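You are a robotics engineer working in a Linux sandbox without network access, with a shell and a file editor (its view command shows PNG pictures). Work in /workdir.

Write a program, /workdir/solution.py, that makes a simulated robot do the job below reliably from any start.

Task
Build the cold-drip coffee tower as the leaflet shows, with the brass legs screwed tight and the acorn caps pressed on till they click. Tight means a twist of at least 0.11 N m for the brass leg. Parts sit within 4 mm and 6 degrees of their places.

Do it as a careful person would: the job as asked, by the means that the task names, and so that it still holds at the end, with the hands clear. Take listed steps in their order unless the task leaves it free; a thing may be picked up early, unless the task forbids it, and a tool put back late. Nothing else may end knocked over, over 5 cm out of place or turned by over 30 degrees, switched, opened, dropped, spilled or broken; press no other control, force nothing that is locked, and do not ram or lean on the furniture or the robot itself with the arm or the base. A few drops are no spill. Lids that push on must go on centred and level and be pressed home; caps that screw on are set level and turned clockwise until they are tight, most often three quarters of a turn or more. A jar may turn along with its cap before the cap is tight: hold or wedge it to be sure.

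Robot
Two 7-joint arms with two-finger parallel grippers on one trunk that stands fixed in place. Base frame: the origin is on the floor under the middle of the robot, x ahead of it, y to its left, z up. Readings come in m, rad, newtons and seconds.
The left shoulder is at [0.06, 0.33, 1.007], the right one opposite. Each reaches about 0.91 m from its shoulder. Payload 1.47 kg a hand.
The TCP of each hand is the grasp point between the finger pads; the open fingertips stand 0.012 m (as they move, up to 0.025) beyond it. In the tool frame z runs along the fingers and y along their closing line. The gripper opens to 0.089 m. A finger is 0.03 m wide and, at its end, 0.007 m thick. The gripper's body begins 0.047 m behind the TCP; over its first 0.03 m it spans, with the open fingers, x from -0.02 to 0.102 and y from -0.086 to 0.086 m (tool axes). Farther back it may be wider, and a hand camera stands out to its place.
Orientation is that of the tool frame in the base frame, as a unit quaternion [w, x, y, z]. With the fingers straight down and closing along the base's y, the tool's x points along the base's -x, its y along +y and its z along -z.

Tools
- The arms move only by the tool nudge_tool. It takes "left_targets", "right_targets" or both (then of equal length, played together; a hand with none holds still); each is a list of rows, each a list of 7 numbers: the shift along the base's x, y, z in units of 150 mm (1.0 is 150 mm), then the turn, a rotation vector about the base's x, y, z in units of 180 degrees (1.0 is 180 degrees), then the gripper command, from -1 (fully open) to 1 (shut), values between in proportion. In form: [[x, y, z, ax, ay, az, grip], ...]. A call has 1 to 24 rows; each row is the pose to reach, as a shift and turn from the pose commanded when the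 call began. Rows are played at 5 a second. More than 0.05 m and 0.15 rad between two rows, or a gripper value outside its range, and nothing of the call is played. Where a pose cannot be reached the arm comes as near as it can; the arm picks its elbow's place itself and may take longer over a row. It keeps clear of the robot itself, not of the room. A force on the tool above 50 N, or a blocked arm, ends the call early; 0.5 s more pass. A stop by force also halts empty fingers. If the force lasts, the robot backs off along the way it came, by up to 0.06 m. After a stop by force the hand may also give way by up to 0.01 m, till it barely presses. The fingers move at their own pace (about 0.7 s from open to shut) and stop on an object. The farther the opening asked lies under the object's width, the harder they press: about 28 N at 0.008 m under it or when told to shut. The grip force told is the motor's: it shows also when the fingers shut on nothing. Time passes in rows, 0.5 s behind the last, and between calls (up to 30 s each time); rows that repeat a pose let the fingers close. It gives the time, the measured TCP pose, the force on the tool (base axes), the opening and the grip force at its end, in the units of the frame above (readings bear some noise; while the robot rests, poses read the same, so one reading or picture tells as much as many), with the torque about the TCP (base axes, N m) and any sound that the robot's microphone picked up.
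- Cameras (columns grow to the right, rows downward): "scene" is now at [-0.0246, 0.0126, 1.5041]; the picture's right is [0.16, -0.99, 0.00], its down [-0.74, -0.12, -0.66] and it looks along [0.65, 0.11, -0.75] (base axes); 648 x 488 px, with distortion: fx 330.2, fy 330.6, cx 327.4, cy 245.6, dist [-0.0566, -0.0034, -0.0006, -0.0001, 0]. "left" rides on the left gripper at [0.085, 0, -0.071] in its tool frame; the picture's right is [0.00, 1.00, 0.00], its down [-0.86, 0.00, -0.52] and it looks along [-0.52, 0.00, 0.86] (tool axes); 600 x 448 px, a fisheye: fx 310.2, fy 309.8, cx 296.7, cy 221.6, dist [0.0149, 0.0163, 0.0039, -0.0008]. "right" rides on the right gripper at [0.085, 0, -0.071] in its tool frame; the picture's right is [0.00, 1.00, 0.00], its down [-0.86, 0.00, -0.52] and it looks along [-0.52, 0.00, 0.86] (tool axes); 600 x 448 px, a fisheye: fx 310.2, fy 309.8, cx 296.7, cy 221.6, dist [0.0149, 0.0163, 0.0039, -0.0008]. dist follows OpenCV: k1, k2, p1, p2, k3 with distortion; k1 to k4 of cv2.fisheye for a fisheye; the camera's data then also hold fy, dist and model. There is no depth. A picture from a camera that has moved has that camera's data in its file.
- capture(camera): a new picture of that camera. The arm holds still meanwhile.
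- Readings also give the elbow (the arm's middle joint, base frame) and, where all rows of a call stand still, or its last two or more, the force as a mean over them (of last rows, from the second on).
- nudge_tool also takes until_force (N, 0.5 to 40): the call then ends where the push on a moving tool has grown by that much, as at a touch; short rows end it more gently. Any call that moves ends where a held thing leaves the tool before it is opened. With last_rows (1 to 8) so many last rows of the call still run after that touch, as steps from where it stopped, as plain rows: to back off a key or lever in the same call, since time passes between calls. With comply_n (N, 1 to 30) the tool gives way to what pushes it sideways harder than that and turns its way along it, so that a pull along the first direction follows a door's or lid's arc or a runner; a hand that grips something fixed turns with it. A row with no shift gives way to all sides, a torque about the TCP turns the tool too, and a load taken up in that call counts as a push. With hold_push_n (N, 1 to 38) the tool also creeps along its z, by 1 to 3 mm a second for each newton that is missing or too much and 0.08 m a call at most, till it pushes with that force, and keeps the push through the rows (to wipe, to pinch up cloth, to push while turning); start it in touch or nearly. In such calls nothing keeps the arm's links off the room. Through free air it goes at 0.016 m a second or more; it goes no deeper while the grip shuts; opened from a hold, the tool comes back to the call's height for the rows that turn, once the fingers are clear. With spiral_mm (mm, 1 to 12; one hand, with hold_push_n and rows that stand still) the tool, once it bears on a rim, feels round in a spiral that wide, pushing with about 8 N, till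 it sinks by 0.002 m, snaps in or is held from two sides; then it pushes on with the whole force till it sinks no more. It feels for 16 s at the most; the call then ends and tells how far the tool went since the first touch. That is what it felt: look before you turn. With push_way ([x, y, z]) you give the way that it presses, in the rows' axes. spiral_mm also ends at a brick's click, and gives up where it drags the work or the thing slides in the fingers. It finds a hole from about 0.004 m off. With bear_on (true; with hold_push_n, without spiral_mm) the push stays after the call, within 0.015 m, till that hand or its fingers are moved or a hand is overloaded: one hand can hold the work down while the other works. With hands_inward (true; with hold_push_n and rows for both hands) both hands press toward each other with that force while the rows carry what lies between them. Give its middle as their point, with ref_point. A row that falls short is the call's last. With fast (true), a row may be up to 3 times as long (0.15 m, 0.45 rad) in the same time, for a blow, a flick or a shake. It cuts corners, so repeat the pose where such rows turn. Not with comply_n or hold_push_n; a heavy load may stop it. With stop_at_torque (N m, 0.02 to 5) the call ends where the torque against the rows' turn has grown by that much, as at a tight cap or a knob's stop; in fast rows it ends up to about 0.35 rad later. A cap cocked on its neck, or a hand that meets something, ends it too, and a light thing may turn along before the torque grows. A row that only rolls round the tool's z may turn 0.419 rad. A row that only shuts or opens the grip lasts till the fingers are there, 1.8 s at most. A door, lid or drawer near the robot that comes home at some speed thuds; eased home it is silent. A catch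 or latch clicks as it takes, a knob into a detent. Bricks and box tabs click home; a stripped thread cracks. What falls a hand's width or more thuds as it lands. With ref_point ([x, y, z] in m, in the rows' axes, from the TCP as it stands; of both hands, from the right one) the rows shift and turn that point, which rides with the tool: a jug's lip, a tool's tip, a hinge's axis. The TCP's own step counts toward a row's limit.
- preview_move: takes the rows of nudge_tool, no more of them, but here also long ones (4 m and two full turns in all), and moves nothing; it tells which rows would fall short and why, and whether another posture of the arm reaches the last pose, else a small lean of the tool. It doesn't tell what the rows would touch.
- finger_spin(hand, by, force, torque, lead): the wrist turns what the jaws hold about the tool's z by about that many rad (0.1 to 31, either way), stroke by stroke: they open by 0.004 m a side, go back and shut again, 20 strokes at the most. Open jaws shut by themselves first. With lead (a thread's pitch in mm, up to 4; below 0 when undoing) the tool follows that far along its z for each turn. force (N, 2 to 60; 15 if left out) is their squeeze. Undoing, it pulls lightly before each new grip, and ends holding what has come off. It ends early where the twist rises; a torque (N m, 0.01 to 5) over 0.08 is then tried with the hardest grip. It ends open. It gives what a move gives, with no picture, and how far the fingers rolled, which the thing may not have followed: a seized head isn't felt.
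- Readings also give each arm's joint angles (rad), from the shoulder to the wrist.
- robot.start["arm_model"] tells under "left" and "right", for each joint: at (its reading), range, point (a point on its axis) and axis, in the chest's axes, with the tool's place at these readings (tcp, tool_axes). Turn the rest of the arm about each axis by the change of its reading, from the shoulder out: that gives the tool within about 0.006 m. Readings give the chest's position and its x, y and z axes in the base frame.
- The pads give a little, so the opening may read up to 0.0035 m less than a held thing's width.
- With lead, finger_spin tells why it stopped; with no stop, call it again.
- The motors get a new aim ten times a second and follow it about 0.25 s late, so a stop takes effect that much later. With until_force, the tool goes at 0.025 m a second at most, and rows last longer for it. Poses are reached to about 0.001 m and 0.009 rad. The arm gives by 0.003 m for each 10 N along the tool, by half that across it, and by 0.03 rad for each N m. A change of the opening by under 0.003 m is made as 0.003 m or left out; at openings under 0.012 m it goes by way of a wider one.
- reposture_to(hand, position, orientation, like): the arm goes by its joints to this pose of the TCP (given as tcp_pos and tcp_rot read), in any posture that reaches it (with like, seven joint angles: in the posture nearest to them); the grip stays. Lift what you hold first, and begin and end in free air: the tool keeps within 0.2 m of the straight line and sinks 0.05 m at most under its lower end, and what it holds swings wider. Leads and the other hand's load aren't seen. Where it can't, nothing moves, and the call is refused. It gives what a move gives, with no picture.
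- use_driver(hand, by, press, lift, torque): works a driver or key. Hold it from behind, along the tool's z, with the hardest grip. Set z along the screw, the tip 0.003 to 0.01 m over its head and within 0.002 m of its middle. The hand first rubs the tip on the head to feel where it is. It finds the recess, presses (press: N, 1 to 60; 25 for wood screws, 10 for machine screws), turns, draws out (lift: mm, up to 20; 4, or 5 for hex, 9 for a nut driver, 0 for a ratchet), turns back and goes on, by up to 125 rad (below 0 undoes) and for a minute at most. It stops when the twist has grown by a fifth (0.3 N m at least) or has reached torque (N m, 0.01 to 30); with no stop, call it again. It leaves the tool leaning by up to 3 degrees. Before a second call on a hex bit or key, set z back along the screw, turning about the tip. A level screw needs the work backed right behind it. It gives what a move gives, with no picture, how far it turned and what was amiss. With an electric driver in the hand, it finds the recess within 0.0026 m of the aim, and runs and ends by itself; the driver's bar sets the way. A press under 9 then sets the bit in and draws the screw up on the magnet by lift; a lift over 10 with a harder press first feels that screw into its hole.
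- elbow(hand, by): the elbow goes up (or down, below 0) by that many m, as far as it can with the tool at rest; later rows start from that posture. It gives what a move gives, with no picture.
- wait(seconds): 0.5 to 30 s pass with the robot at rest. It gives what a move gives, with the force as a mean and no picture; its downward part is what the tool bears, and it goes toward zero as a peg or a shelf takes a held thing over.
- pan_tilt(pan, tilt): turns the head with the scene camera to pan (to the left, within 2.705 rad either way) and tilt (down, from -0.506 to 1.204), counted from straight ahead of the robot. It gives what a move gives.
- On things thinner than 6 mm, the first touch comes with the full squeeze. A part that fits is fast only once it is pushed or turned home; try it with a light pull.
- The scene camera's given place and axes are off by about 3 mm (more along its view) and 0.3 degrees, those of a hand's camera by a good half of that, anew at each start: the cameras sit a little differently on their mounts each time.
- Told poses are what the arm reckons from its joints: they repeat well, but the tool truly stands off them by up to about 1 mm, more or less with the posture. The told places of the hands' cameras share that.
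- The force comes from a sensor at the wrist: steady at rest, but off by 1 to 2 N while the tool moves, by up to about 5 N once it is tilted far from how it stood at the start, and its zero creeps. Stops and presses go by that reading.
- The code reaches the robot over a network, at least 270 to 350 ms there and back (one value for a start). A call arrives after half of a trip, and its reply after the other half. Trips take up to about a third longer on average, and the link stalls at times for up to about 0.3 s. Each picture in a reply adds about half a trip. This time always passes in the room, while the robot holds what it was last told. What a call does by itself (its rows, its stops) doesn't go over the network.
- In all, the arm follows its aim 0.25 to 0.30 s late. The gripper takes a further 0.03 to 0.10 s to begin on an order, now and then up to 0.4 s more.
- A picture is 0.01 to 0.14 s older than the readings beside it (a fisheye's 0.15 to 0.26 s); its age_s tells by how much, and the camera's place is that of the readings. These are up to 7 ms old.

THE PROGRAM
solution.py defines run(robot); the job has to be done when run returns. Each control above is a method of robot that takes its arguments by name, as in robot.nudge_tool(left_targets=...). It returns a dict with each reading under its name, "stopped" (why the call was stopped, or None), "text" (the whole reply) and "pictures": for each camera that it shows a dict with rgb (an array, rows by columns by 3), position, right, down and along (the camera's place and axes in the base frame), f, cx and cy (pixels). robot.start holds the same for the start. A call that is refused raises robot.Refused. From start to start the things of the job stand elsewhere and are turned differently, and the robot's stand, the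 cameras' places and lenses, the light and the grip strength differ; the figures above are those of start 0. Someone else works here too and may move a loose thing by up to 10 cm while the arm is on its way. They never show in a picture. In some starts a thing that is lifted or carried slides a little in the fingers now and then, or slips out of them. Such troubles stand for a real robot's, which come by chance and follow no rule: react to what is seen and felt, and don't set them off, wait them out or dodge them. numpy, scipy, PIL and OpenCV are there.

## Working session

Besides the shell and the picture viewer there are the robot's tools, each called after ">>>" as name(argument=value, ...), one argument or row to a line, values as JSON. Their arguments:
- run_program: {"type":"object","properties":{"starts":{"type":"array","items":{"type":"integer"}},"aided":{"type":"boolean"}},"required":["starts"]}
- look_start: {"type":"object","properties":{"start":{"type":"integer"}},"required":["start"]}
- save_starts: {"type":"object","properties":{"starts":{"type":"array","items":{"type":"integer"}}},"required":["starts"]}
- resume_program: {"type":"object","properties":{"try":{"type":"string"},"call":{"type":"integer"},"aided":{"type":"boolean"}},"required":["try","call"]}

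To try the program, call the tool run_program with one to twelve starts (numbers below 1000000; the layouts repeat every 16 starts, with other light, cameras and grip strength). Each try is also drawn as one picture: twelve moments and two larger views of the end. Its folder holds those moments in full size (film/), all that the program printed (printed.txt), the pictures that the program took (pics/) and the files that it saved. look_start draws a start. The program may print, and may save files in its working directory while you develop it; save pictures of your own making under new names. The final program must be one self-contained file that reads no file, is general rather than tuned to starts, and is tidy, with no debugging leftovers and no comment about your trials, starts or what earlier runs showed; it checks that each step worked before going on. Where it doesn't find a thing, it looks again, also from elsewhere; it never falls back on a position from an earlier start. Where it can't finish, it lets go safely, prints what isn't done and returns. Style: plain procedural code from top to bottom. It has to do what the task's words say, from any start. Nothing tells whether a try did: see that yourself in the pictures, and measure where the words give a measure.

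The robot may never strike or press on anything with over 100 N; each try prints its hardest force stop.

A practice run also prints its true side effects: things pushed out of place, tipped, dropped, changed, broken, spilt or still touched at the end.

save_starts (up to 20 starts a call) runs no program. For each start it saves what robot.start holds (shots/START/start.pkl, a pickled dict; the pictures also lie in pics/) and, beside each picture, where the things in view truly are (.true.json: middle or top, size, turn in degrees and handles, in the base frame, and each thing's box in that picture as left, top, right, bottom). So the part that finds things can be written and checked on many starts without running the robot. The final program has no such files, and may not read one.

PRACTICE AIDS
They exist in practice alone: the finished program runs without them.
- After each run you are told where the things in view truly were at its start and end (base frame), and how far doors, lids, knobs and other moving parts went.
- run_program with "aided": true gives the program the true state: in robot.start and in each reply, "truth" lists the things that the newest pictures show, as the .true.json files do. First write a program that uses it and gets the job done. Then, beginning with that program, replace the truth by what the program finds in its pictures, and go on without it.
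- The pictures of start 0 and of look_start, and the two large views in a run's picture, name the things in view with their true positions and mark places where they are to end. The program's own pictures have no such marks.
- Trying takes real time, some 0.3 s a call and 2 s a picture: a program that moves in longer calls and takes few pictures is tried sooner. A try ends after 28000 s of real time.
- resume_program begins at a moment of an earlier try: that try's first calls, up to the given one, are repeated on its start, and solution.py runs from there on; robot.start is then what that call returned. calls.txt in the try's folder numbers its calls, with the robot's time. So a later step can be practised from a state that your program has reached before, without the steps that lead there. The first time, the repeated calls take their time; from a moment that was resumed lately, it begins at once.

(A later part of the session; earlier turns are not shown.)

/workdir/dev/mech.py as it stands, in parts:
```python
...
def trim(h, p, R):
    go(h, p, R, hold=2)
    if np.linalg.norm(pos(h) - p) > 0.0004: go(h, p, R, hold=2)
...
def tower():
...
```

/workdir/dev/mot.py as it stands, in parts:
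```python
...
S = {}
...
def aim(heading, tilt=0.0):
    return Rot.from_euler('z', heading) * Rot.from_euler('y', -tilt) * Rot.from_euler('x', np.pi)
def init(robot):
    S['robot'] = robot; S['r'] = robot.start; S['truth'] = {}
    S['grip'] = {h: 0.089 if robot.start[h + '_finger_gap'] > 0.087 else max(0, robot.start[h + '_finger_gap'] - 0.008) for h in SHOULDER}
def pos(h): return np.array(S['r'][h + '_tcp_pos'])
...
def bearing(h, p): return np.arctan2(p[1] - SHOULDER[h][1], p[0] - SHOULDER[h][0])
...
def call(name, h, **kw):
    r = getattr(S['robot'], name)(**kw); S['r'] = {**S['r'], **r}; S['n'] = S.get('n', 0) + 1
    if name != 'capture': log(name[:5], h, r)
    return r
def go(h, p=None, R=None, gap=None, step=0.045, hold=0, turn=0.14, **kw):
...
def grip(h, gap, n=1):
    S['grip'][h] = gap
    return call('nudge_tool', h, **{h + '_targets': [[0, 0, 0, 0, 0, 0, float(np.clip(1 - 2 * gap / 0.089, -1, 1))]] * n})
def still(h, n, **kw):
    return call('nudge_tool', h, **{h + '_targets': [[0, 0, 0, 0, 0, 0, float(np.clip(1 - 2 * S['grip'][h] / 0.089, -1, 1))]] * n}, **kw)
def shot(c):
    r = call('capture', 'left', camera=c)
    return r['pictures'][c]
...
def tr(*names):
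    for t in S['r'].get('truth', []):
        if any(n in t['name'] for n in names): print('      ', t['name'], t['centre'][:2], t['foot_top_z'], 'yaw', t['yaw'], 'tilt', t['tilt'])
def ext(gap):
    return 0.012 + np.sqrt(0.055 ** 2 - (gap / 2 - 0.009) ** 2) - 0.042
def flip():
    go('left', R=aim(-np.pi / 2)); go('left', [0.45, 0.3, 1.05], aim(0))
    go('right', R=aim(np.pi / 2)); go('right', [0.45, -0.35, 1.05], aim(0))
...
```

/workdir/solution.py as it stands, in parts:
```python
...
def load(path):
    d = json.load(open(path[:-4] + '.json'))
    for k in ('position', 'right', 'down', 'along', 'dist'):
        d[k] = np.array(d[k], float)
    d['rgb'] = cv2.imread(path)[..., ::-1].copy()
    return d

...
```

```bash
cd /workdir; cat dev/mot.py; cat dev/mech.py; nproc; free -g
```

```text
SHOULDER = {'left': np.array([0.06, 0.33, 1.007]), 'right': np.array([0.06, -0.33, 1.007])}
UP = np.array([0, 0, 1.0])
S = {}
def quat_rot(q):
    return Rot.from_quat([q[1], q[2], q[3], q[0]])
def aim(heading, tilt=0.0):
    return Rot.from_euler('z', heading) * Rot.from_euler('y', -tilt) * Rot.from_euler('x', np.pi)
def init(robot):
    S['robot'] = robot; S['r'] = robot.start; S['truth'] = {}
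    S['grip'] = {h: 0.089 if robot.start[h + '_finger_gap'] > 0.087 else max(0, robot.start[h + '_finger_gap'] - 0.008) for h in SHOULDER}
def pos(h): return np.array(S['r'][h + '_tcp_pos'])
def rot(h): return quat_rot(S['r'][h + '_tcp_rot'])
def bearing(h, p): return np.arctan2(p[1] - SHOULDER[h][1], p[0] - SHOULDER[h][0])
def log(tag, h, r):
    extra = [l for l in r['text'].split('\n') if not l.startswith(('time', 'left_', 'right_', 'chest', 'head', 'left joints', 'right joints', 'stops so far', 'stopped'))]
    print(f"{S['n']:3d} {r['time']:6.1f} {tag} {h[0]} p{np.round(np.array(r[h + '_tcp_pos'])*1000,1).tolist()} F{r[h + '_contact_force']} T{r[h + '_wrist_torque']} gap{r[h + '_finger_gap']*1000:.1f} g{r[h + '_gripper_force']} J{np.round(r[h + '_joint angles'],1).tolist()}", (r['stopped'] or '').replace('; the commanded pose', ' |')[:150], extra or '')
def call(name, h, **kw):
    r = getattr(S['robot'], name)(**kw); S['r'] = {**S['r'], **r}; S['n'] = S.get('n', 0) + 1
    if name != 'capture': log(name[:5], h, r)
    return r
def go(h, p=None, R=None, gap=None, step=0.045, hold=0, turn=0.14, **kw):
    p0, R0 = pos(h), rot(h)
    p = p0 if p is None else np.array(p, float); R = R0 if R is None else R
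    if gap is not None: S['grip'][h] = gap
    g = float(np.clip(1 - 2 * S['grip'][h] / 0.089, -1, 1))
    d = p - p0; w = (R * R0.inv()).as_rotvec()
    j7 = S['r'][h + '_joint angles'][6]; roll = w @ R0.apply(UP) * (-1 if h == 'left' else 1)
    if abs(j7 + roll) > 3.0 and np.linalg.norm(w) > 1.5: w = w * (1 - 2 * np.pi / np.linalg.norm(w))
    n = max(1, int(np.ceil(max(np.linalg.norm(d) / step, np.linalg.norm(w) / turn))))
    done = 0
    while done < n:
        m = min(24 - hold, n - done)
        rows = [list(d * (i + 1) / n / 0.15) + list(w * (i + 1) / n / np.pi) + [g] for i in range(m)]
        done += m
        if done == n: rows += [rows[-1]] * hold
        r = call('nudge_tool', h, **{h + '_targets': [[float(x) for x in row] for row in rows]}, **kw)
        if 'out of reach' in r['text']: raise RuntimeError('reach')
        if r['stopped']: break
    return r
def grip(h, gap, n=1):
    S['grip'][h] = gap
    return call('nudge_tool', h, **{h + '_targets': [[0, 0, 0, 0, 0, 0, float(np.clip(1 - 2 * gap / 0.089, -1, 1))]] * n})
def still(h, n, **kw):
    return call('nudge_tool', h, **{h + '_targets': [[0, 0, 0, 0, 0, 0, float(np.clip(1 - 2 * S['grip'][h] / 0.089, -1, 1))]] * n}, **kw)
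def shot(c):
    r = call('capture', 'left', camera=c)
    return r['pictures'][c]
def things(name, r=None):
    return [t for t in (r or S['r']).get('truth', []) if t['name'] == name]
def tr(*names):
    for t in S['r'].get('truth', []):
        if any(n in t['name'] for n in names): print('      ', t['name'], t['centre'][:2], t['foot_top_z'], 'yaw', t['yaw'], 'tilt', t['tilt'])
def ext(gap):
    return 0.012 + np.sqrt(0.055 ** 2 - (gap / 2 - 0.009) ** 2) - 0.042
def flip():
    go('left', R=aim(-np.pi / 2)); go('left', [0.45, 0.3, 1.05], aim(0))
    go('right', R=aim(np.pi / 2)); go('right', [0.45, -0.35, 1.05], aim(0))
def studs(b):
    a = np.radians(b['yaw']); M = np.array([[np.cos(a), -np.sin(a)], [np.sin(a), np.cos(a)]])
    return [np.array(b['centre'][:2]) + M @ [sx * 0.058, sy * 0.048] for sx, sy in ((1, 1), (-1, 1), (-1, -1), (1, -1))]
def wrist(h, p, heading, tilt):
    z = aim(heading, tilt).apply(UP); v = SHOULDER[h] - (np.array(p) - 0.247 * z)
    a = v @ z
    return np.hypot(a, np.linalg.norm(v - a * z) - 0.076)
def lean(h, *poses):
    for t in np.arange(0, 0.9, 0.02):
        if all(wrist(h, p, bearing(h, p) if hd is None else hd, t) < 0.628 for p, hd in poses): return t
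    return 0.9
def low(gap, t): return ext(gap) * np.cos(t) + 0.015 * np.sin(t)
def xy(t): return np.array(t['centre'][:2])
def trim(h, p, R):
    go(h, p, R, hold=2)
    if np.linalg.norm(pos(h) - p) > 0.0004: go(h, p, R, hold=2)
def pick(h, c, z, R, gap, top, safe, squeeze=0.0):
    go(h, [*c, safe], R, gap=gap)
    go(h, [*c, top], R, hold=2); shot(h)
    trim(h, [*c, z], R); shot(h)
    grip(h, squeeze); still(h, 2)
    go(h, [*c, z + 0.04], step=0.01, hold=2); shot(h)
    go(h, [*c, safe])
def lower(h, c, z, R, safe, gapz=0.03, push=None, name=''):
    go(h, [*c, safe], R)
    trim(h, [*c, z + gapz], R); shot(h)
    r = go(h, [*c, z - 0.004], R, step=0.002, until_force=4)
    still(h, 3); print('   height over seat', round((pos(h)[2] - z) * 1000, 1))
    if pos(h)[2] > z + 0.003:
        shot(h); tr(name)
        still(h, 3, hold_push_n=8, spiral_mm=4, push_way=[0, 0, -1])
        still(h, 3); print('   height over seat', round((pos(h)[2] - z) * 1000, 1))
        if pos(h)[2] > z + 0.003:
            go(h, [*pos(h)[:2], z - 0.004], step=0.002, until_force=6)
            still(h, 3); print('   height over seat', round((pos(h)[2] - z) * 1000, 1))
def leave(h, gap, safe, name):
    grip(h, gap); go(h, pos(h) + [0, 0, 0.05], step=0.02, hold=2); shot(h); tr(name); go(h, [*pos(h)[:2], safe])
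def park(h):
    p = [0.42, 0.42 if h == 'left' else -0.42, 1.1]; go(h, p, aim(bearing(h, p)))
def tower():
    shot('scene'); b = things('coffee tower base')[0]
    s = np.array(studs(b)); L = [xy(l) for l in things('brass leg')]
    L = [min(L, key=lambda l: np.linalg.norm(l - q)) for q in s]
    yaw = np.radians(b['yaw'])
    if all(np.linalg.norm(l - q) < 0.004 for l, q in zip(L, s)):
        L = np.array(L); a, c = s - s.mean(0), L - L.mean(0)
        yaw += np.arctan2((a[:, 0] * c[:, 1] - a[:, 1] * c[:, 0]).sum(), (a * c).sum())
        b = dict(centre=L.mean(0), yaw=np.degrees(yaw))
    return xy(b), yaw, studs(b)
def wrap(a, per=2 * np.pi): return (a + per / 2) % per - per / 2
def st_drag(to):
    h = 'left'; c, yaw, _ = tower(); R = aim(bearing(h, c))
    go(h, [*c, 1.0], R, gap=0.089, hold=2); shot(h); go(h, [*c, 0.88], R, hold=2); shot(h)
    trim(h, [*c, 0.805], R); shot(h)
    go(h, [*c, 0.7825 + 0.012], R, step=0.002, until_force=3)
    grip(h, 0.079); still(h, 3); shot(h)
    go(h, [*to, pos(h)[2]], step=0.01, hold=3)
    leave(h, 0.089, 1.03, 'base')
def st_legs():
    h = 'left'; c, yaw, st = tower()
    legs = sorted([xy(l) for l in things('brass leg') if l['foot_top_z'][0] < 0.77], key=lambda p: p[0])
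    st = sorted(st, key=lambda s: -np.linalg.norm(s - SHOULDER[h][:2]))
    for i, (l, s) in enumerate(zip(legs, st)):
        t = 0.35 if i == 3 else 0
        pick(h, l, 0.866, aim(bearing(h, l), t), 0.04, 0.95, 1.04)
        if t:
            lower(h, legs[0], 0.866, aim(bearing(h, legs[0]), t), 1.04, 0.04, name='leg'); leave(h, 0.04, 1.0, 'leg')
            l = min([xy(k) for k in things('brass leg')], key=lambda k: np.linalg.norm(k - legs[0]))
            pick(h, l, 0.866, aim(bearing(h, l)), 0.04, 0.95, 1.04)
        lower(h, s, 0.866 + 0.022, aim(bearing(h, s)), 1.04)
        call('finger_spin', h, hand=h, by=30, force=15, torque=0.16, lead=1.0)
        shot(h); tr('base')
        grip(h, 0.0); still(h, 4)
        for tq in ((0.2,), (0.2, 0.2), (0.25,), (0.2,))[i]:
            go(h, R=Rot.from_rotvec([0, 0, -0.2]) * rot(h), turn=0.01, stop_at_torque=tq); still(h, 4)
        leave(h, 0.04, 1.04, 'leg'); tr('base')
    park(h)
def st_carafe():
    h = 'right'; c, yaw, _ = tower(); p = xy(things('cold brew carafe')[0])
    hd = bearing(h, c) + wrap(yaw - bearing(h, c), np.pi / 2)
    t = lean(h, ([*c, 1.02], hd), ([*p, 0.85], None)); print('tilt', t)
    z = 0.820 + low(0.054, t)
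    pick(h, p, z, aim(bearing(h, p), t), 0.075, 0.93, 1.03)
    lower(h, c, z + 0.018, aim(hd, t), 1.03, 0.02, name='carafe'); leave(h, 0.07, 1.03, 'carafe'); park(h)
def st_shelf(name, chord, seat, pin):
    h = 'left'; c, yaw, _ = tower(); s = things(name)[0]; p = xy(s)
    n0 = wrap(np.radians(s['yaw']) + np.pi / 2, np.pi)
    n1 = bearing(h, c) + wrap(yaw + np.pi / 2 - bearing(h, c), np.pi)
    side = -np.pi / 2 if n1 - bearing(h, c) > 0 else np.pi / 2
    off = (0.065 + chord) / 2; w = 0.065 - chord
    z = 0.780 + ext(w); safe = z + seat + pin + 0.04 - 0.779
    pick(h, p - off * np.array([np.cos(n0), np.sin(n0)]), z, aim(n0 + side), w + 0.011, 0.89, safe)
    lower(h, c - off * np.array([np.cos(n1), np.sin(n1)]), z + seat - 0.779, aim(n1 + side), safe, pin + 0.008, name=name)
    leave(h, w + 0.009, safe + 0.03, name); park(h)
def st_simple(name, p, c, tip, width, rise, gapz, safe, top, opening, push=0):
    h = 'right'
    t = lean(h, ([*c, safe], None), ([*p, 0.85], None)); print(name, 'tilt', t)
    z = tip + low(width, t)
    pick(h, p, z, aim(bearing(h, p), t), opening, top, safe)
    lower(h, c, z + rise, aim(bearing(h, c), t), safe, gapz, name=name)
    if push:
        for f in push:
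            go(h, pos(h) - [0, 0, 0.02], step=0.001, until_force=f); still(h, 3); print('   height over seat', round((pos(h)[2] - z - rise) * 1000, 1))
    leave(h, opening, safe, name)
def one(name):
    c, yaw, st = tower(); return xy(things(name)[0]), c
def st_cup():
    p, c = one('grounds cup'); st_simple('cup', p, c, 0.803, 0.05, 0.122, 0.035, 1.04, 0.92, 0.07); park('right')
def st_filter():
    p, c = one('stem filter'); st_simple('filter', p, c, 0.832, 0.013, 0.125, 0.08, 1.09, 0.92, 0.035); park('right')
def st_posts():
    c, yaw, st = tower()
    P = sorted([xy(l) for l in things('black post') if l['foot_top_z'][0] < 0.77], key=lambda p: p[0])
    st = sorted(st, key=lambda s: -np.linalg.norm(s - SHOULDER['right'][:2]))
    for p, s in zip(P, st): st_simple('post', p, s, 0.825, 0.018, 0.14, 0.03, 1.13, 0.93, 0.04)
    park('right')
def st_caps():
    c, yaw, st = tower()
    P = np.array([[0.4566, -0.1947], [0.5039, -0.1826], [0.551, -0.1702], [0.5992, -0.1576]])
    st = sorted(st, key=lambda s: -np.linalg.norm(s - SHOULDER['right'][:2]))
    for p, s in zip(P, st): st_simple('post', p, s, 0.763, 0.018, 0.246 + 0.007, 0.015, 1.09, 0.86, 0.036, push=(20, 15))
    park('right')
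def st_tank():
    p, c = one('drip tank'); st_simple('tank', p, c, 0.828, 0.072, 0.228, 0.03, 1.14, 0.94, 0.089); park('right')
def st_lid():
    p, c = one('drip tank lid'); st_simple('lid', p, c, 0.779, 0.017, 0.322, 0.02, 1.17, 0.87, 0.04); park('right')
2
               total        used        free      shared  buff/cache   available
Mem:               3           0           3           0           0           3
Swap:              0           0           0
```

View /workdir/start0/pics/000_scene.png

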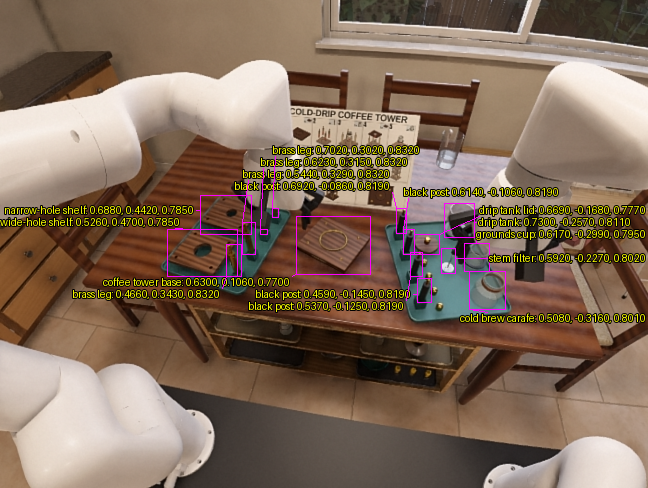

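```bash
cd /workdir; cat > /tmp/l.py <<'E'
import json,glob,numpy as np
for s in range(16):
    T={}
    for f in sorted(glob.glob(f'shots/{s}/pics/*.true.json')):
        d=json.load(open(f)); d=d if isinstance(d,list) else d.get('things',d)
        for t in d: T[(t['name'],tuple(t['centre']))]=t
    L=np.array([.06,.33]);R=np.array([.06,-.33])
    g=lambda n:[np.array(t['centre'][:2]) for k,t in T.items() if k[0]==n]
    b=[t for k,t in T.items() if k[0]=='coffee tower base'][0]; c=np.array(b['centre'][:2])
    print(s,'base',c,b['yaw'],'dL %.3f dR %.3f'%(np.linalg.norm(c-L),np.linalg.norm(c-R)),'legs',sorted(round(np.linalg.norm(p-L),2) for p in g('brass leg')),'y',[round(p[1],2) for p in sorted(g('brass leg'),key=lambda p:p[0])],'posts',sorted(round(np.linalg.norm(p-R),2) for p in g('black post')),'y',[round(p[1],2) for p in sorted(g('black post'),key=lambda p:p[0])],'tank',[round(np.linalg.norm(p-R),2) for p in g('drip tank')],'nar',[round(np.linalg.norm(p-L),2) for p in g('narrow-hole shelf')])
E
python3 /tmp/l.py | sed 's/np.float64//g; s/[()]//g'; ls runs/008_start0; cat solution.py | tail -30
```

```text
0 base [0.63  0.106] -114.0 dL 0.612 dR 0.718 legs [0.41, 0.48, 0.56, 0.64] y [0.34, 0.33, 0.32, 0.3] posts [0.44, 0.52, 0.6, 0.68] y [-0.14, -0.12, -0.11, -0.09] tank [0.67] nar [0.64]
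1 base [0.716 0.062] 80.0 dL 0.709 dR 0.764 legs [0.54, 0.62, 0.69, 0.77] y [0.25, 0.26, 0.27, 0.28] posts [0.52, 0.6, 0.68, 0.76] y [-0.18, -0.17, -0.16, -0.14] tank [0.76] nar [0.72]
2 base [0.702 0.135] 109.0 dL 0.671 dR 0.793 legs [0.47, 0.55, 0.63, 0.71] y [0.3, 0.31, 0.32, 0.33] posts [0.55, 0.62, 0.69, 0.76] y [-0.04, -0.04, -0.04, -0.05] tank [0.71] nar [0.67]
3 base [0.658 0.083] -6.0 dL 0.647 dR 0.727 legs [0.44, 0.52, 0.6, 0.68] y [0.28, 0.28, 0.28, 0.29] posts [0.47, 0.55, 0.62, 0.7] y [-0.12, -0.11, -0.1, -0.09] tank [0.68] nar [0.64]
4 base [0.702 0.07 ] 11.0 dL 0.693 dR 0.756 legs [0.51, 0.59, 0.67, 0.75] y [0.32, 0.31, 0.31, 0.31] posts [0.56, 0.63, 0.71, 0.79] y [-0.12, -0.11, -0.11, -0.1] tank [0.76] nar [0.72]
5 base [0.633 0.114] -146.0 dL 0.612 dR 0.725 legs [0.43, 0.51, 0.59, 0.67] y [0.32, 0.32, 0.32, 0.32] posts [0.47, 0.55, 0.62, 0.7] y [-0.09, -0.08, -0.07, -0.06] tank [0.67] nar [0.64]
6 base [0.662 0.001] 127.0 dL 0.686 dR 0.687 legs [0.41, 0.49, 0.57, 0.64] y [0.21, 0.21, 0.21, 0.21] posts [0.43, 0.51, 0.59, 0.67] y [-0.21, -0.21, -0.21, -0.2] tank [0.66] nar [0.6]
7 base [0.597 0.105] -146.0 dL 0.582 dR 0.691 legs [0.44, 0.52, 0.6, 0.67] y [0.3, 0.32, 0.34, 0.35] posts [0.47, 0.54, 0.62, 0.69] y [-0.1, -0.1, -0.1, -0.1] tank [0.65] nar [0.63]
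8 base [0.71  0.077] 26.0 dL 0.698 dR 0.767 legs [0.53, 0.6, 0.68, 0.76] y [0.26, 0.26, 0.27, 0.28] posts [0.54, 0.61, 0.69, 0.77] y [-0.16, -0.15, -0.15, -0.14] tank [0.75] nar [0.71]
9 base [0.605 0.107] -111.0 dL 0.589 dR 0.699 legs [0.39, 0.47, 0.55, 0.63] y [0.3, 0.3, 0.29, 0.29] posts [0.46, 0.53, 0.61, 0.68] y [-0.11, -0.11, -0.1, -0.1] tank [0.65] nar [0.61]
10 base [0.583 0.004] 49.0 dL 0.616 dR 0.621 legs [0.4, 0.48, 0.56, 0.64] y [0.23, 0.23, 0.23, 0.22] posts [0.44, 0.52, 0.6, 0.68] y [-0.2, -0.19, -0.18, -0.18] tank [0.67] nar [0.6]
11 base [0.662 0.045] 83.0 dL 0.666 dR 0.709 legs [0.48, 0.56, 0.64, 0.72] y [0.27, 0.26, 0.25, 0.25] posts [0.49, 0.57, 0.65, 0.73] y [-0.18, -0.17, -0.16, -0.15] tank [0.72] nar [0.69]
12 base [ 0.628 -0.018] -163.0 dL 0.666 dR 0.648 legs [0.45, 0.53, 0.6, 0.68] y [0.19, 0.2, 0.2, 0.21] posts [0.45, 0.52, 0.6, 0.67] y [-0.18, -0.18, -0.18, -0.19] tank [0.65] nar [0.62]
13 base [0.652 0.204] -148.0 dL 0.605 dR 0.797 legs [0.5, 0.58, 0.66, 0.74] y [0.39, 0.39, 0.39, 0.39] posts [0.58, 0.64, 0.71, 0.78] y [0.01, 0.01, 0.01, 0.01] tank [0.72] nar [0.72]
14 base [0.677 0.079] -118.0 dL 0.666 dR 0.740 legs [0.42, 0.5, 0.58, 0.66] y [0.29, 0.27, 0.26, 0.25] posts [0.45, 0.53, 0.61, 0.68] y [-0.13, -0.12, -0.12, -0.11] tank [0.66] nar [0.64]
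15 base [0.66  0.079] 92.0 dL 0.650 dR 0.726 legs [0.45, 0.52, 0.6, 0.68] y [0.29, 0.3, 0.31, 0.32] posts [0.48, 0.55, 0.62, 0.7] y [-0.09, -0.09, -0.09, -0.09] tank [0.66] nar [0.64]
calls.txt
film
film.png
pics
printed.txt
solution.py
def st_cup():
    p, c = one('grounds cup'); st_simple('cup', p, c, 0.803, 0.05, 0.122, 0.035, 1.04, 0.92, 0.07); park('right')
def st_filter():
    p, c = one('stem filter'); st_simple('filter', p, c, 0.832, 0.013, 0.125, 0.08, 1.09, 0.92, 0.035); park('right')
def st_posts():
    c, yaw, st = tower()
    P = sorted([xy(l) for l in things('black post') if l['foot_top_z'][0] < 0.77], key=lambda p: p[0])
    st = sorted(st, key=lambda s: -np.linalg.norm(s - SHOULDER['right'][:2]))
    for p, s in zip(P, st): st_simple('post', p, s, 0.825, 0.018, 0.14, 0.03, 1.13, 0.93, 0.04)
    park('right')
def st_caps():
    c, yaw, st = tower()
    P = np.array([[0.4566, -0.1947], [0.5039, -0.1826], [0.551, -0.1702], [0.5992, -0.1576]])
    st = sorted(st, key=lambda s: -np.linalg.norm(s - SHOULDER['right'][:2]))
    for p, s in zip(P, st): st_simple('post', p, s, 0.763, 0.018, 0.246 + 0.007, 0.015, 1.09, 0.86, 0.036, push=(20, 15))
    park('right')
def st_tank():
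    p, c = one('drip tank'); st_simple('tank', p, c, 0.828, 0.072, 0.228, 0.03, 1.14, 0.94, 0.089); park('right')
def st_lid():
    p, c = one('drip tank lid'); st_simple('lid', p, c, 0.779, 0.017, 0.322, 0.02, 1.17, 0.87, 0.04); park('right')
def run(robot):
    init(robot); flip(); h='left'
    c,yaw,_=tower()
    n=wrap(yaw,np.pi/2); u=np.array([np.cos(n),np.sin(n)]); R=aim(n,0.3)
    half=0.075 if abs(wrap(yaw-n,np.pi))>1 else 0.085
    p=c+u*(half+0.025)
    go(h,[*p,0.95],R,gap=0.07); go(h,[*p,0.760+low(0.07,0.3)],R,hold=2)
    for i in range(9):
        go(h,pos(h)-[*(u*0.012),0],step=0.003,until_force=25); shot(h); tr('base')
    go(h,pos(h)+[*(u*0.01),0.1])
```

```bash
cd /workdir; python3 - <<'E'
import cv2,numpy as np
ims=[cv2.imread(f'shots/{s}/pics/000_scene.png') if True else None for s in range(16)]
import glob
print(glob.glob('shots/1/pics/*'))
ims=[i[60:380,90:570] for i in ims]
cv2.imwrite('v/a.png',np.vstack([np.hstack(ims[i:i+4]) for i in range(0,16,4)]))
E
```

```text
['shots/1/pics/000_scene.png', 'shots/1/pics/000_left.json', 'shots/1/pics/000_left.png', 'shots/1/pics/000_scene.json', 'shots/1/pics/000_scene.true.json', 'shots/1/pics/000_right.true.json', 'shots/1/pics/000_right.png', 'shots/1/pics/000_left.true.json', 'shots/1/pics/000_right.json']
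```

View /workdir/v/a.png

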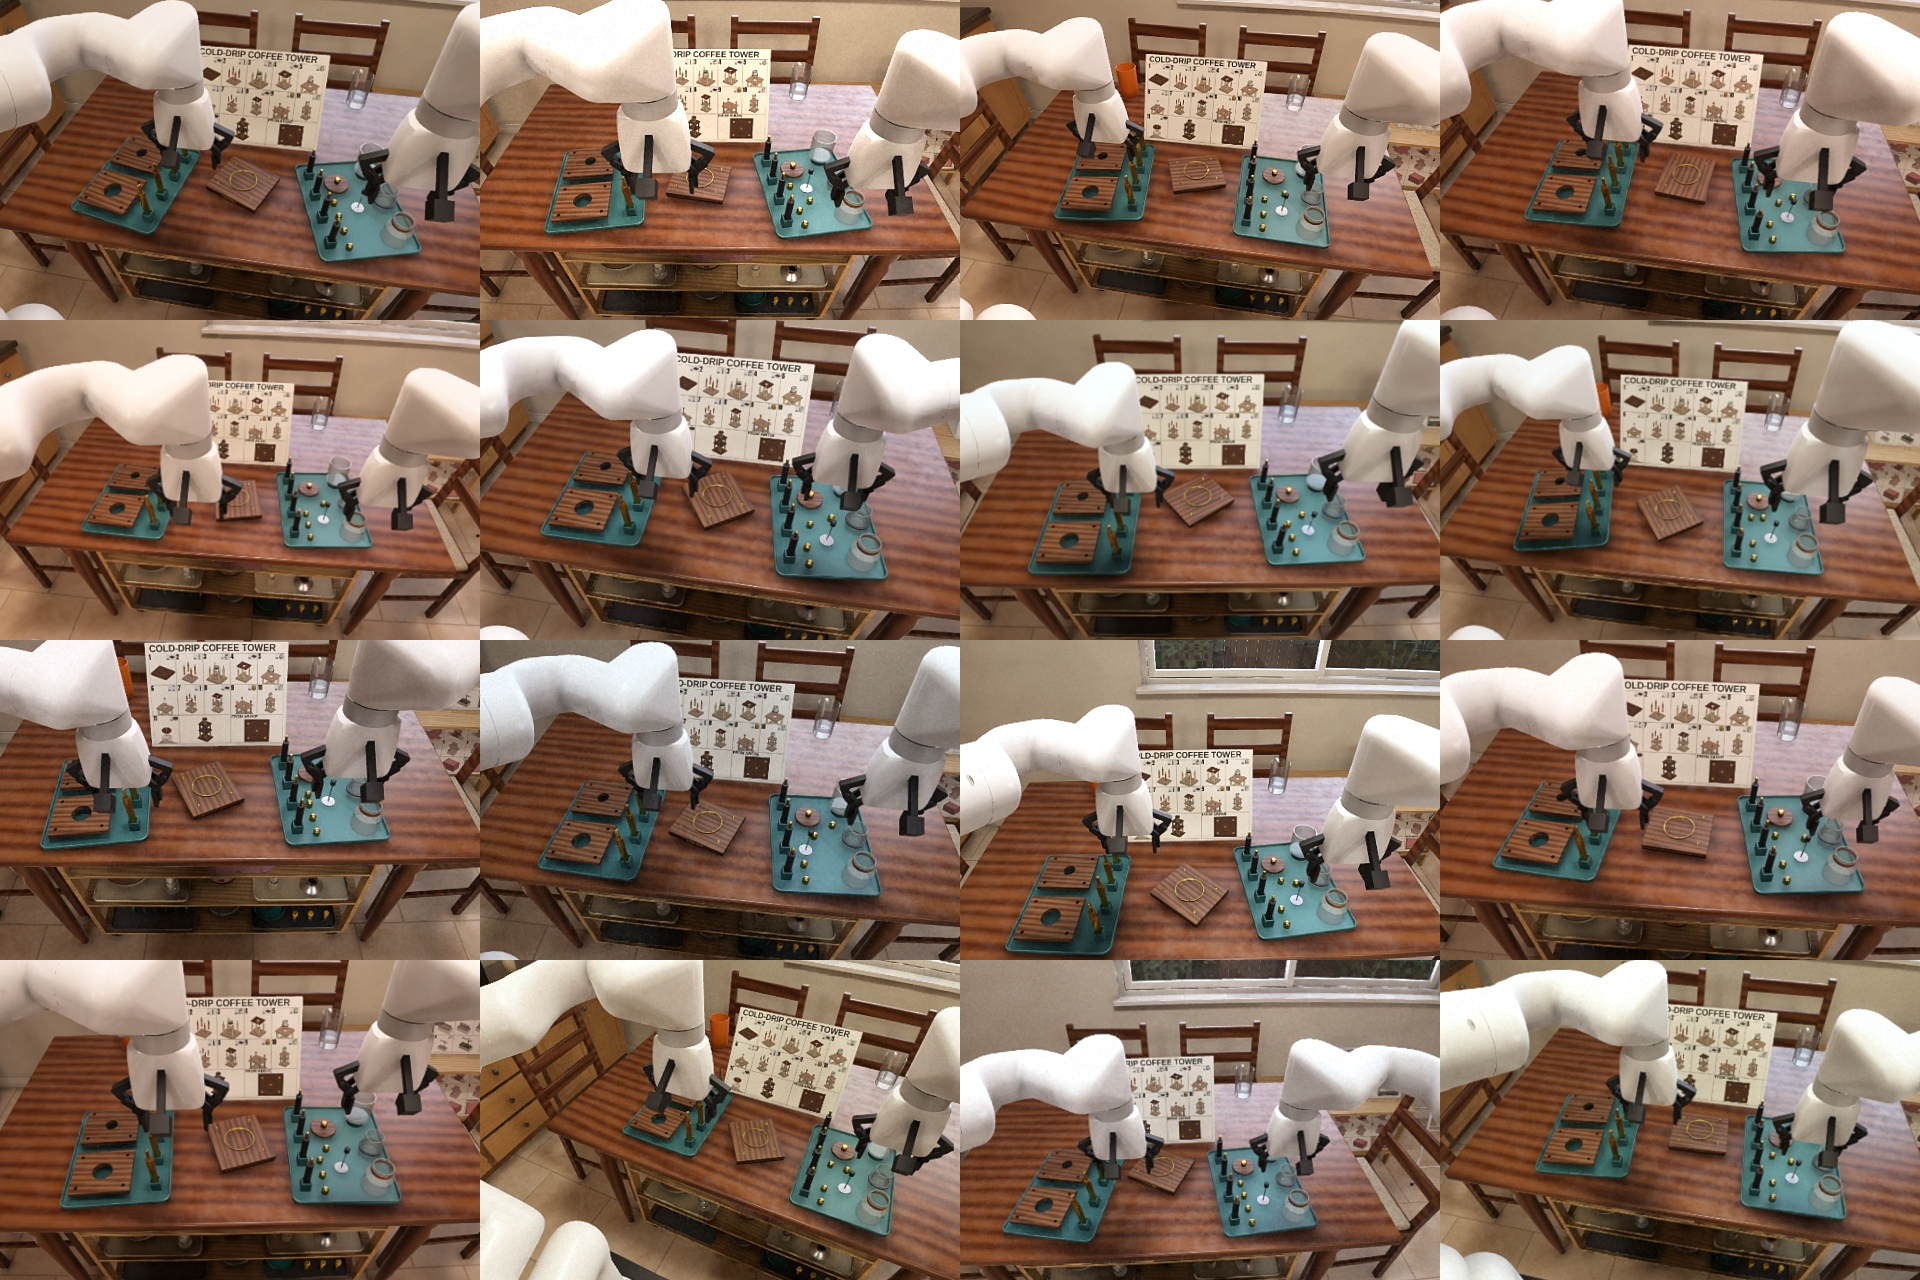

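```bash
cd /workdir; cat dev/geo.py dev/mot.py dev/mech.py > solution.py; cat >> solution.py <<'E'
def rel(h, d, n, **kw):
    g = float(np.clip(1 - 2 * S['grip'][h] / 0.089, -1, 1))
    return call('nudge_tool', h, **{h + '_targets': [[*(float(x) for x in np.array(d) * (i + 1) / n / 0.15), 0, 0, 0, g] for i in range(n)]}, **kw)
def run(robot):
    init(robot); flip(); h='left'
    c,yaw,st=tower(); tr('base')
    u=np.array([1.0,0]); R=aim(bearing(h,c))
    p=c-u*0.018
    go(h,[*p,0.90],R,gap=0.0); go(h,[*p,0.815],R,hold=2)
    go(h,[*p,0.776+ext(0)],R,step=0.002,until_force=3); shot(h)
    rel(h,[-0.06,0,0],24,hold_push_n=6); shot(h); tr('base')
    go(h,pos(h)+[0.005,0,0.08]); shot('scene'); tr('base')
    c,yaw,st=tower()
    s=min(st,key=lambda s:s[0]); R=aim(-np.pi/2)
    go(h,[*s,0.88],R,gap=0.03); trim(h,[*s,0.78+ext(0.005)],R); grip(h,0); still(h,3)
    rel(h,[-0.05,0,0],20); shot(h); tr('base'); still(h,3)
    rel(h,[0.006,0,0],3); grip(h,0.03); go(h,pos(h)+[0,0,0.08]); shot('scene'); tr('base')
E
```

```text
(no output)
```

>>> run_program(
  starts=[1,2],
  aided=true,
)

```text
start 1: the program ran to its end; ended at 50 s after 26 calls; force stops 0; side effects: none; picture: runs/010_start1/film.png
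truly, at the start (base frame, m): coffee tower base middle [0.716, 0.062, 0.77], turned 80.0 degrees; wide-hole shelf middle [0.613, 0.387, 0.785], turned -82.0 degrees; narrow-hole shelf middle [0.776, 0.408, 0.785], turned -82.0 degrees; black post middle [0.56, -0.18, 0.819], turned -81.0 degrees; black post middle [0.639, -0.168, 0.819], turned -81.0 degrees; black post middle [0.718, -0.156, 0.819], turned -81.0 degrees; black post middle [0.797, -0.144, 0.819], turned -81.0 degrees; cold brew carafe middle [0.591, -0.355, 0.801], turned -81.0 degrees; grounds cup middle [0.702, -0.349, 0.795], turned -81.0 degrees; stem filter middle [0.691, -0.257, 0.802], turned -101.0 degrees; drip tank middle [0.818, -0.318, 0.811], turned -81.0 degrees; drip tank lid middle [0.767, -0.224, 0.777], turned -81.0 degrees; brass leg middle [0.594, 0.247, 0.832], turned -82.0 degrees; brass leg middle [0.673, 0.257, 0.832], turned -82.0 degrees; brass leg middle [0.752, 0.268, 0.832], turned -82.0 degrees; brass leg middle [0.832, 0.278, 0.832], turned -82.0 degrees
truly, at the end (base frame, m): coffee tower base middle [0.627, 0.055, 0.77], turned 68.0 degrees; wide-hole shelf middle [0.613, 0.387, 0.785], turned -82.0 degrees; narrow-hole shelf middle [0.776, 0.408, 0.785], turned -82.0 degrees; black post middle [0.56, -0.18, 0.819], turned -81.0 degrees; black post middle [0.639, -0.168, 0.819], turned -81.0 degrees; black post middle [0.718, -0.156, 0.819], turned -81.0 degrees; black post middle [0.797, -0.144, 0.819], turned -81.0 degrees; cold brew carafe middle [0.591, -0.355, 0.801], turned -81.0 degrees; grounds cup middle [0.702, -0.349, 0.795], turned -81.0 degrees; stem filter middle [0.691, -0.257, 0.802], turned -101.0 degrees; drip tank middle [0.818, -0.318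, 0.811], turned -81.0 degrees; drip tank lid middle [0.767, -0.224, 0.777], turned -81.0 degrees; brass leg middle [0.594, 0.247, 0.832], turned -82.0 degrees; brass leg middle [0.673, 0.257, 0.832], turned -82.0 degrees; brass leg middle [0.752, 0.268, 0.832], turned -82.0 degrees; acorn cap middle [0.552, -0.23, 0.77], turned -81.0 degrees
fee tower base [0.716, 0.062] [0.755, 0.786] yaw 80.0 tilt 0
  6   16.6 nudge l p[698.0, 62.1, 901.0] F[-0.2, 0.0, -0.2] T[0.0, -0.02, -0.01] gap0.0 g22.8 J[0.4, 0.9, -0.0, 0.9, 0.0, 1.4, 0.0]  
  7   19.0 nudge l p[697.8, 62.3, 814.0] F[0.0, -0.1, -0.1] T[0.02, 0.0, -0.01] gap0.0 g22.5 J[0.4, 1.0, -0.0, 1.0, 0.0, 1.2, -0.0]  
  8   21.4 nudge l p[698.6, 61.3, 803.6] F[0.1, 0.1, 0.2] T[0.01, 0.0, -0.01] gap0.0 g22.8 J[0.4, 1.0, -0.0, 1.0, 0.0, 1.1, -0.0] stopped in row 7 (left hand): the force on the tool changed by as much as was asked | now lies on the row's line, as far along as the tool got 
 10   27.5 nudge l p[646.7, 64.1, 804.1] F[11.6, 0.5, 5.9] T[0.01, -0.15, -0.02] gap0.0 g22.6 J[0.4, 0.8, -0.0, 1.4, 0.0, 0.9, 0.0]  
       coffee tower base [0.668, 0.062] [0.755, 0.786] yaw 79.0 tilt 0
 12   29.4 nudge l p[643.1, 61.3, 876.1] F[-0.2, 0.1, -0.1] T[-0.01, -0.02, -0.01] gap0.0 g22.1 J[0.4, 0.7, -0.0, 1.3, 0.0, 1.1, 0.0]  
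       coffee tower base [0.665, 0.063] [0.755, 0.786] yaw 79.0 tilt 0
 15   32.9 nudge l p[607.2, 15.1, 880.2] F[0.1, 0.2, 0.0] T[-0.02, 0.01, -0.01] gap30.1 g0.0 J[0.4, 0.6, 0.2, 1.4, -0.1, 1.1, -1.0]  
 16   34.5 nudge l p[606.1, 15.3, 804.2] F[0.0, -0.1, 0.0] T[0.02, 0.0, -0.01] gap30.1 g0.0 J[0.4, 0.7, 0.2, 1.5, -0.2, 0.9, -1.0]  
 17   36.0 nudge l p[607.5, 15.4, 804.5] F[-0.1, -0.1, -0.3] T[0.02, -0.02, -0.01] gap30.1 g0.0 J[0.4, 0.7, 0.2, 1.5, -0.2, 0.9, -1.0]  
 18   37.4 nudge l p[607.4, 15.4, 804.5] F[-0.6, 0.0, 0.0] T[0.02, -0.03, 0.05] gap5.6 g27.3 J[0.4, 0.7, 0.2, 1.5, -0.2, 0.9, -1.0]  
 19   38.8 nudge l p[607.4, 15.4, 804.5] F[-0.4, 0.0, -0.2] T[0.01, 0.02, 0.05] gap5.6 g27.1 J[0.4, 0.7, 0.2, 1.5, -0.2, 0.9, -1.0]  
 20   43.6 nudge l p[561.3, 18.8, 804.1] F[6.3, 2.5, -0.2] T[0.05, -0.14, -0.03] gap5.6 g27.5 J[0.4, 0.6, 0.2, 1.7, -0.2, 0.8, -0.9]  
       coffee tower base [0.627, 0.055] [0.755, 0.786] yaw 68.0 tilt 0
 22   45.5 nudge l p[561.3, 18.8, 804.1] F[6.3, 2.8, -0.2] T[0.04, -0.12, -0.03] gap5.6 g27.3 J[0.4, 0.6, 0.2, 1.7, -0.2, 0.8, -0.9]  
 23   46.9 nudge l p[561.6, 18.7, 804.1] F[-4.0, 4.9, 1.4] T[0.11, 0.1, -0.03] gap5.6 g27.1 J[0.4, 0.6, 0.2, 1.7, -0.2, 0.9, -0.9]  
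 24   48.5 nudge l p[561.5, 18.6, 804.2] F[0.0, -0.1, 0.1] T[0.0, 0.02, -0.01] gap30.1 g0.1 J[0.4, 0.6, 0.2, 1.7, -0.2, 0.9, -0.9]  
 25   49.8 nudge l p[562.4, 15.7, 884.4] F[-0.2, 0.2, -0.7] T[-0.01, -0.03, 0.0] gap30.1 g0.0 J[0.4, 0.5, 0.2, 1.6, -0.1, 1.0, -0.9]  
       coffee tower base [0.627, 0.055] [0.755, 0.786] yaw 68.0 tilt 0

start 2: the program ran to its end; ended at 54 s after 26 calls; force stops 0; side effects: none; picture: runs/010_start2/film.png
truly, at the start (base frame, m): coffee tower base middle [0.702, 0.135, 0.77], turned 109.0 degrees; wide-hole shelf middle [0.552, 0.441, 0.785], turned -83.0 degrees; narrow-hole shelf middle [0.715, 0.462, 0.785], turned -83.0 degrees; black post middle [0.529, -0.04, 0.819], turned -92.0 degrees; black post middle [0.609, -0.042, 0.819], turned -92.0 degrees; black post middle [0.689, -0.044, 0.819], turned -92.0 degrees; black post middle [0.769, -0.047, 0.819], turned -92.0 degrees; cold brew carafe middle [0.528, -0.218, 0.801], turned -92.0 degrees; grounds cup middle [0.638, -0.231, 0.795], turned -92.0 degrees; stem filter middle [0.586, -0.143, 0.802], turned -92.0 degrees; drip tank middle [0.758, -0.222, 0.811], turned -92.0 degrees; drip tank lid middle [0.725, -0.12, 0.777], turned -92.0 degrees; brass leg middle [0.532, 0.301, 0.832], turned -83.0 degrees; brass leg middle [0.611, 0.311, 0.832], turned -83.0 degrees; brass leg middle [0.691, 0.322, 0.832], turned -83.0 degrees; brass leg middle [0.77, 0.332, 0.832], turned -83.0 degrees
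truly, at the end (base frame, m): coffee tower base middle [0.61, 0.142, 0.77], turned 118.0 degrees; wide-hole shelf middle [0.552, 0.441, 0.785], turned -83.0 degrees; narrow-hole shelf middle [0.715, 0.462, 0.785], turned -83.0 degrees; black post middle [0.529, -0.04, 0.819], turned -92.0 degrees; black post middle [0.609, -0.042, 0.819], turned -92.0 degrees; black post middle [0.689, -0.044, 0.819], turned -92.0 degrees; black post middle [0.769, -0.047, 0.819], turned -92.0 degrees; cold brew carafe middle [0.528, -0.218, 0.801], turned -92.0 degrees; grounds cup middle [0.638, -0.231, 0.795], turned -92.0 degrees; stem filter middle [0.586, -0.143, 0.802], turned -92.0 degrees; drip tank middle [0.758, -0.222, 0.811], turned -92.0 degrees; drip tank lid middle [0.725, -0.12, 0.777], turned -92.0 degrees; brass leg middle [0.532, 0.301, 0.832], turned -83.0 degrees; brass leg middle [0.611, 0.311, 0.832], turned -83.0 degrees; brass leg middle [0.691, 0.322, 0.832], turned -83.0 degrees; brass leg middle [0.77, 0.332, 0.832], turned -83.0 degrees
base [0.702, 0.135] [0.755, 0.786] yaw 109.0 tilt 0
  6   17.3 nudge l p[684.0, 135.6, 902.2] F[0.2, -0.1, 0.0] T[0.02, 0.03, 0.0] gap0.0 g23.0 J[0.6, 0.7, -0.4, 1.2, 0.3, 1.2, -0.1]  
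  7   20.0 nudge l p[684.5, 133.7, 813.7] F[0.2, 0.0, 0.2] T[0.0, 0.02, -0.01] gap0.0 g22.3 J[0.6, 0.8, -0.4, 1.3, 0.3, 1.0, -0.2]  
  8   22.8 nudge l p[683.6, 135.3, 802.1] F[0.1, 0.0, 0.9] T[0.03, 0.04, -0.01] gap0.0 g22.5 J[0.6, 0.9, -0.4, 1.3, 0.3, 1.0, -0.2] stopped in row 7 (left hand): the force on the tool changed by as much as was asked | now lies on the row's line, as far along as the tool got 
 10   29.2 nudge l p[632.2, 136.6, 802.4] F[11.7, 0.6, 6.9] T[0.03, -0.15, 0.0] gap0.0 g23.0 J[0.7, 0.7, -0.4, 1.7, 0.3, 0.9, -0.2]  
       coffee tower base [0.655, 0.133] [0.755, 0.786] yaw 110.0 tilt 0
 12   31.3 nudge l p[628.1, 135.7, 873.8] F[0.1, 0.3, 0.1] T[-0.05, 0.02, -0.01] gap0.0 g22.4 J[0.7, 0.6, -0.4, 1.6, 0.3, 1.0, -0.1]  
       coffee tower base [0.651, 0.133] [0.755, 0.786] yaw 110.0 tilt 0
 15   35.2 nudge l p[586.5, 170.2, 880.0] F[0.1, 0.0, 0.0] T[-0.02, 0.03, 0.0] gap30.0 g0.0 J[0.5, 0.4, -0.3, 1.8, 0.1, 1.0, -1.4]  
 16   37.0 nudge l p[586.3, 171.5, 804.1] F[0.0, -0.2, -0.1] T[0.04, 0.0, -0.01] gap30.0 g0.1 J[0.5, 0.5, -0.2, 1.9, 0.2, 0.8, -1.4]  
 17   38.5 nudge l p[586.2, 171.9, 805.3] F[-0.1, -0.2, -0.1] T[0.03, -0.02, -0.01] gap30.0 g0.0 J[0.5, 0.5, -0.2, 1.9, 0.2, 0.8, -1.4]  
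 18   40.0 nudge l p[585.0, 171.8, 805.0] F[-3.3, 1.1, 1.7] T[0.03, 0.06, 0.0] gap5.6 g27.4 J[0.5, 0.5, -0.2, 1.9, 0.2, 0.8, -1.4]  
 19   41.5 nudge l p[585.0, 171.8, 805.0] F[-3.2, 1.2, 1.6] T[0.04, 0.08, 0.01] gap5.6 g26.8 J[0.5, 0.5, -0.2, 1.9, 0.2, 0.8, -1.4]  
 20   46.5 nudge l p[539.2, 170.9, 805.1] F[5.9, -1.3, -0.2] T[0.0, -0.15, 0.02] gap5.6 g27.9 J[0.6, 0.4, -0.2, 2.1, 0.1, 0.7, -1.3]  
       coffee tower base [0.61, 0.142] [0.755, 0.786] yaw 118.0 tilt 0
 22   48.7 nudge l p[539.2, 170.9, 805.1] F[5.9, -1.3, -0.1] T[-0.01, -0.15, 0.01] gap5.6 g27.5 J[0.6, 0.4, -0.2, 2.1, 0.1, 0.7, -1.3]  
 23   50.2 nudge l p[539.6, 170.9, 805.0] F[-6.3, 0.1, 2.4] T[0.03, 0.1, 0.01] gap5.6 g27.6 J[0.6, 0.4, -0.2, 2.1, 0.1, 0.7, -1.3]  
 24   52.0 nudge l p[539.6, 170.9, 805.1] F[-0.2, -0.4, 0.0] T[0.06, -0.02, -0.01] gap30.0 g0.1 J[0.6, 0.4, -0.2, 2.1, 0.1, 0.7, -1.3]  
 25   53.4 nudge l p[541.7, 171.3, 884.7] F[-0.2, -0.2, -0.3] T[0.02, -0.01, 0.0] gap30.0 g0.1 J[0.6, 0.2, -0.2, 2.0, 0.1, 0.9, -1.3]  
       coffee tower base [0.61, 0.142] [0.755, 0.786] yaw 118.0 tilt 0
```

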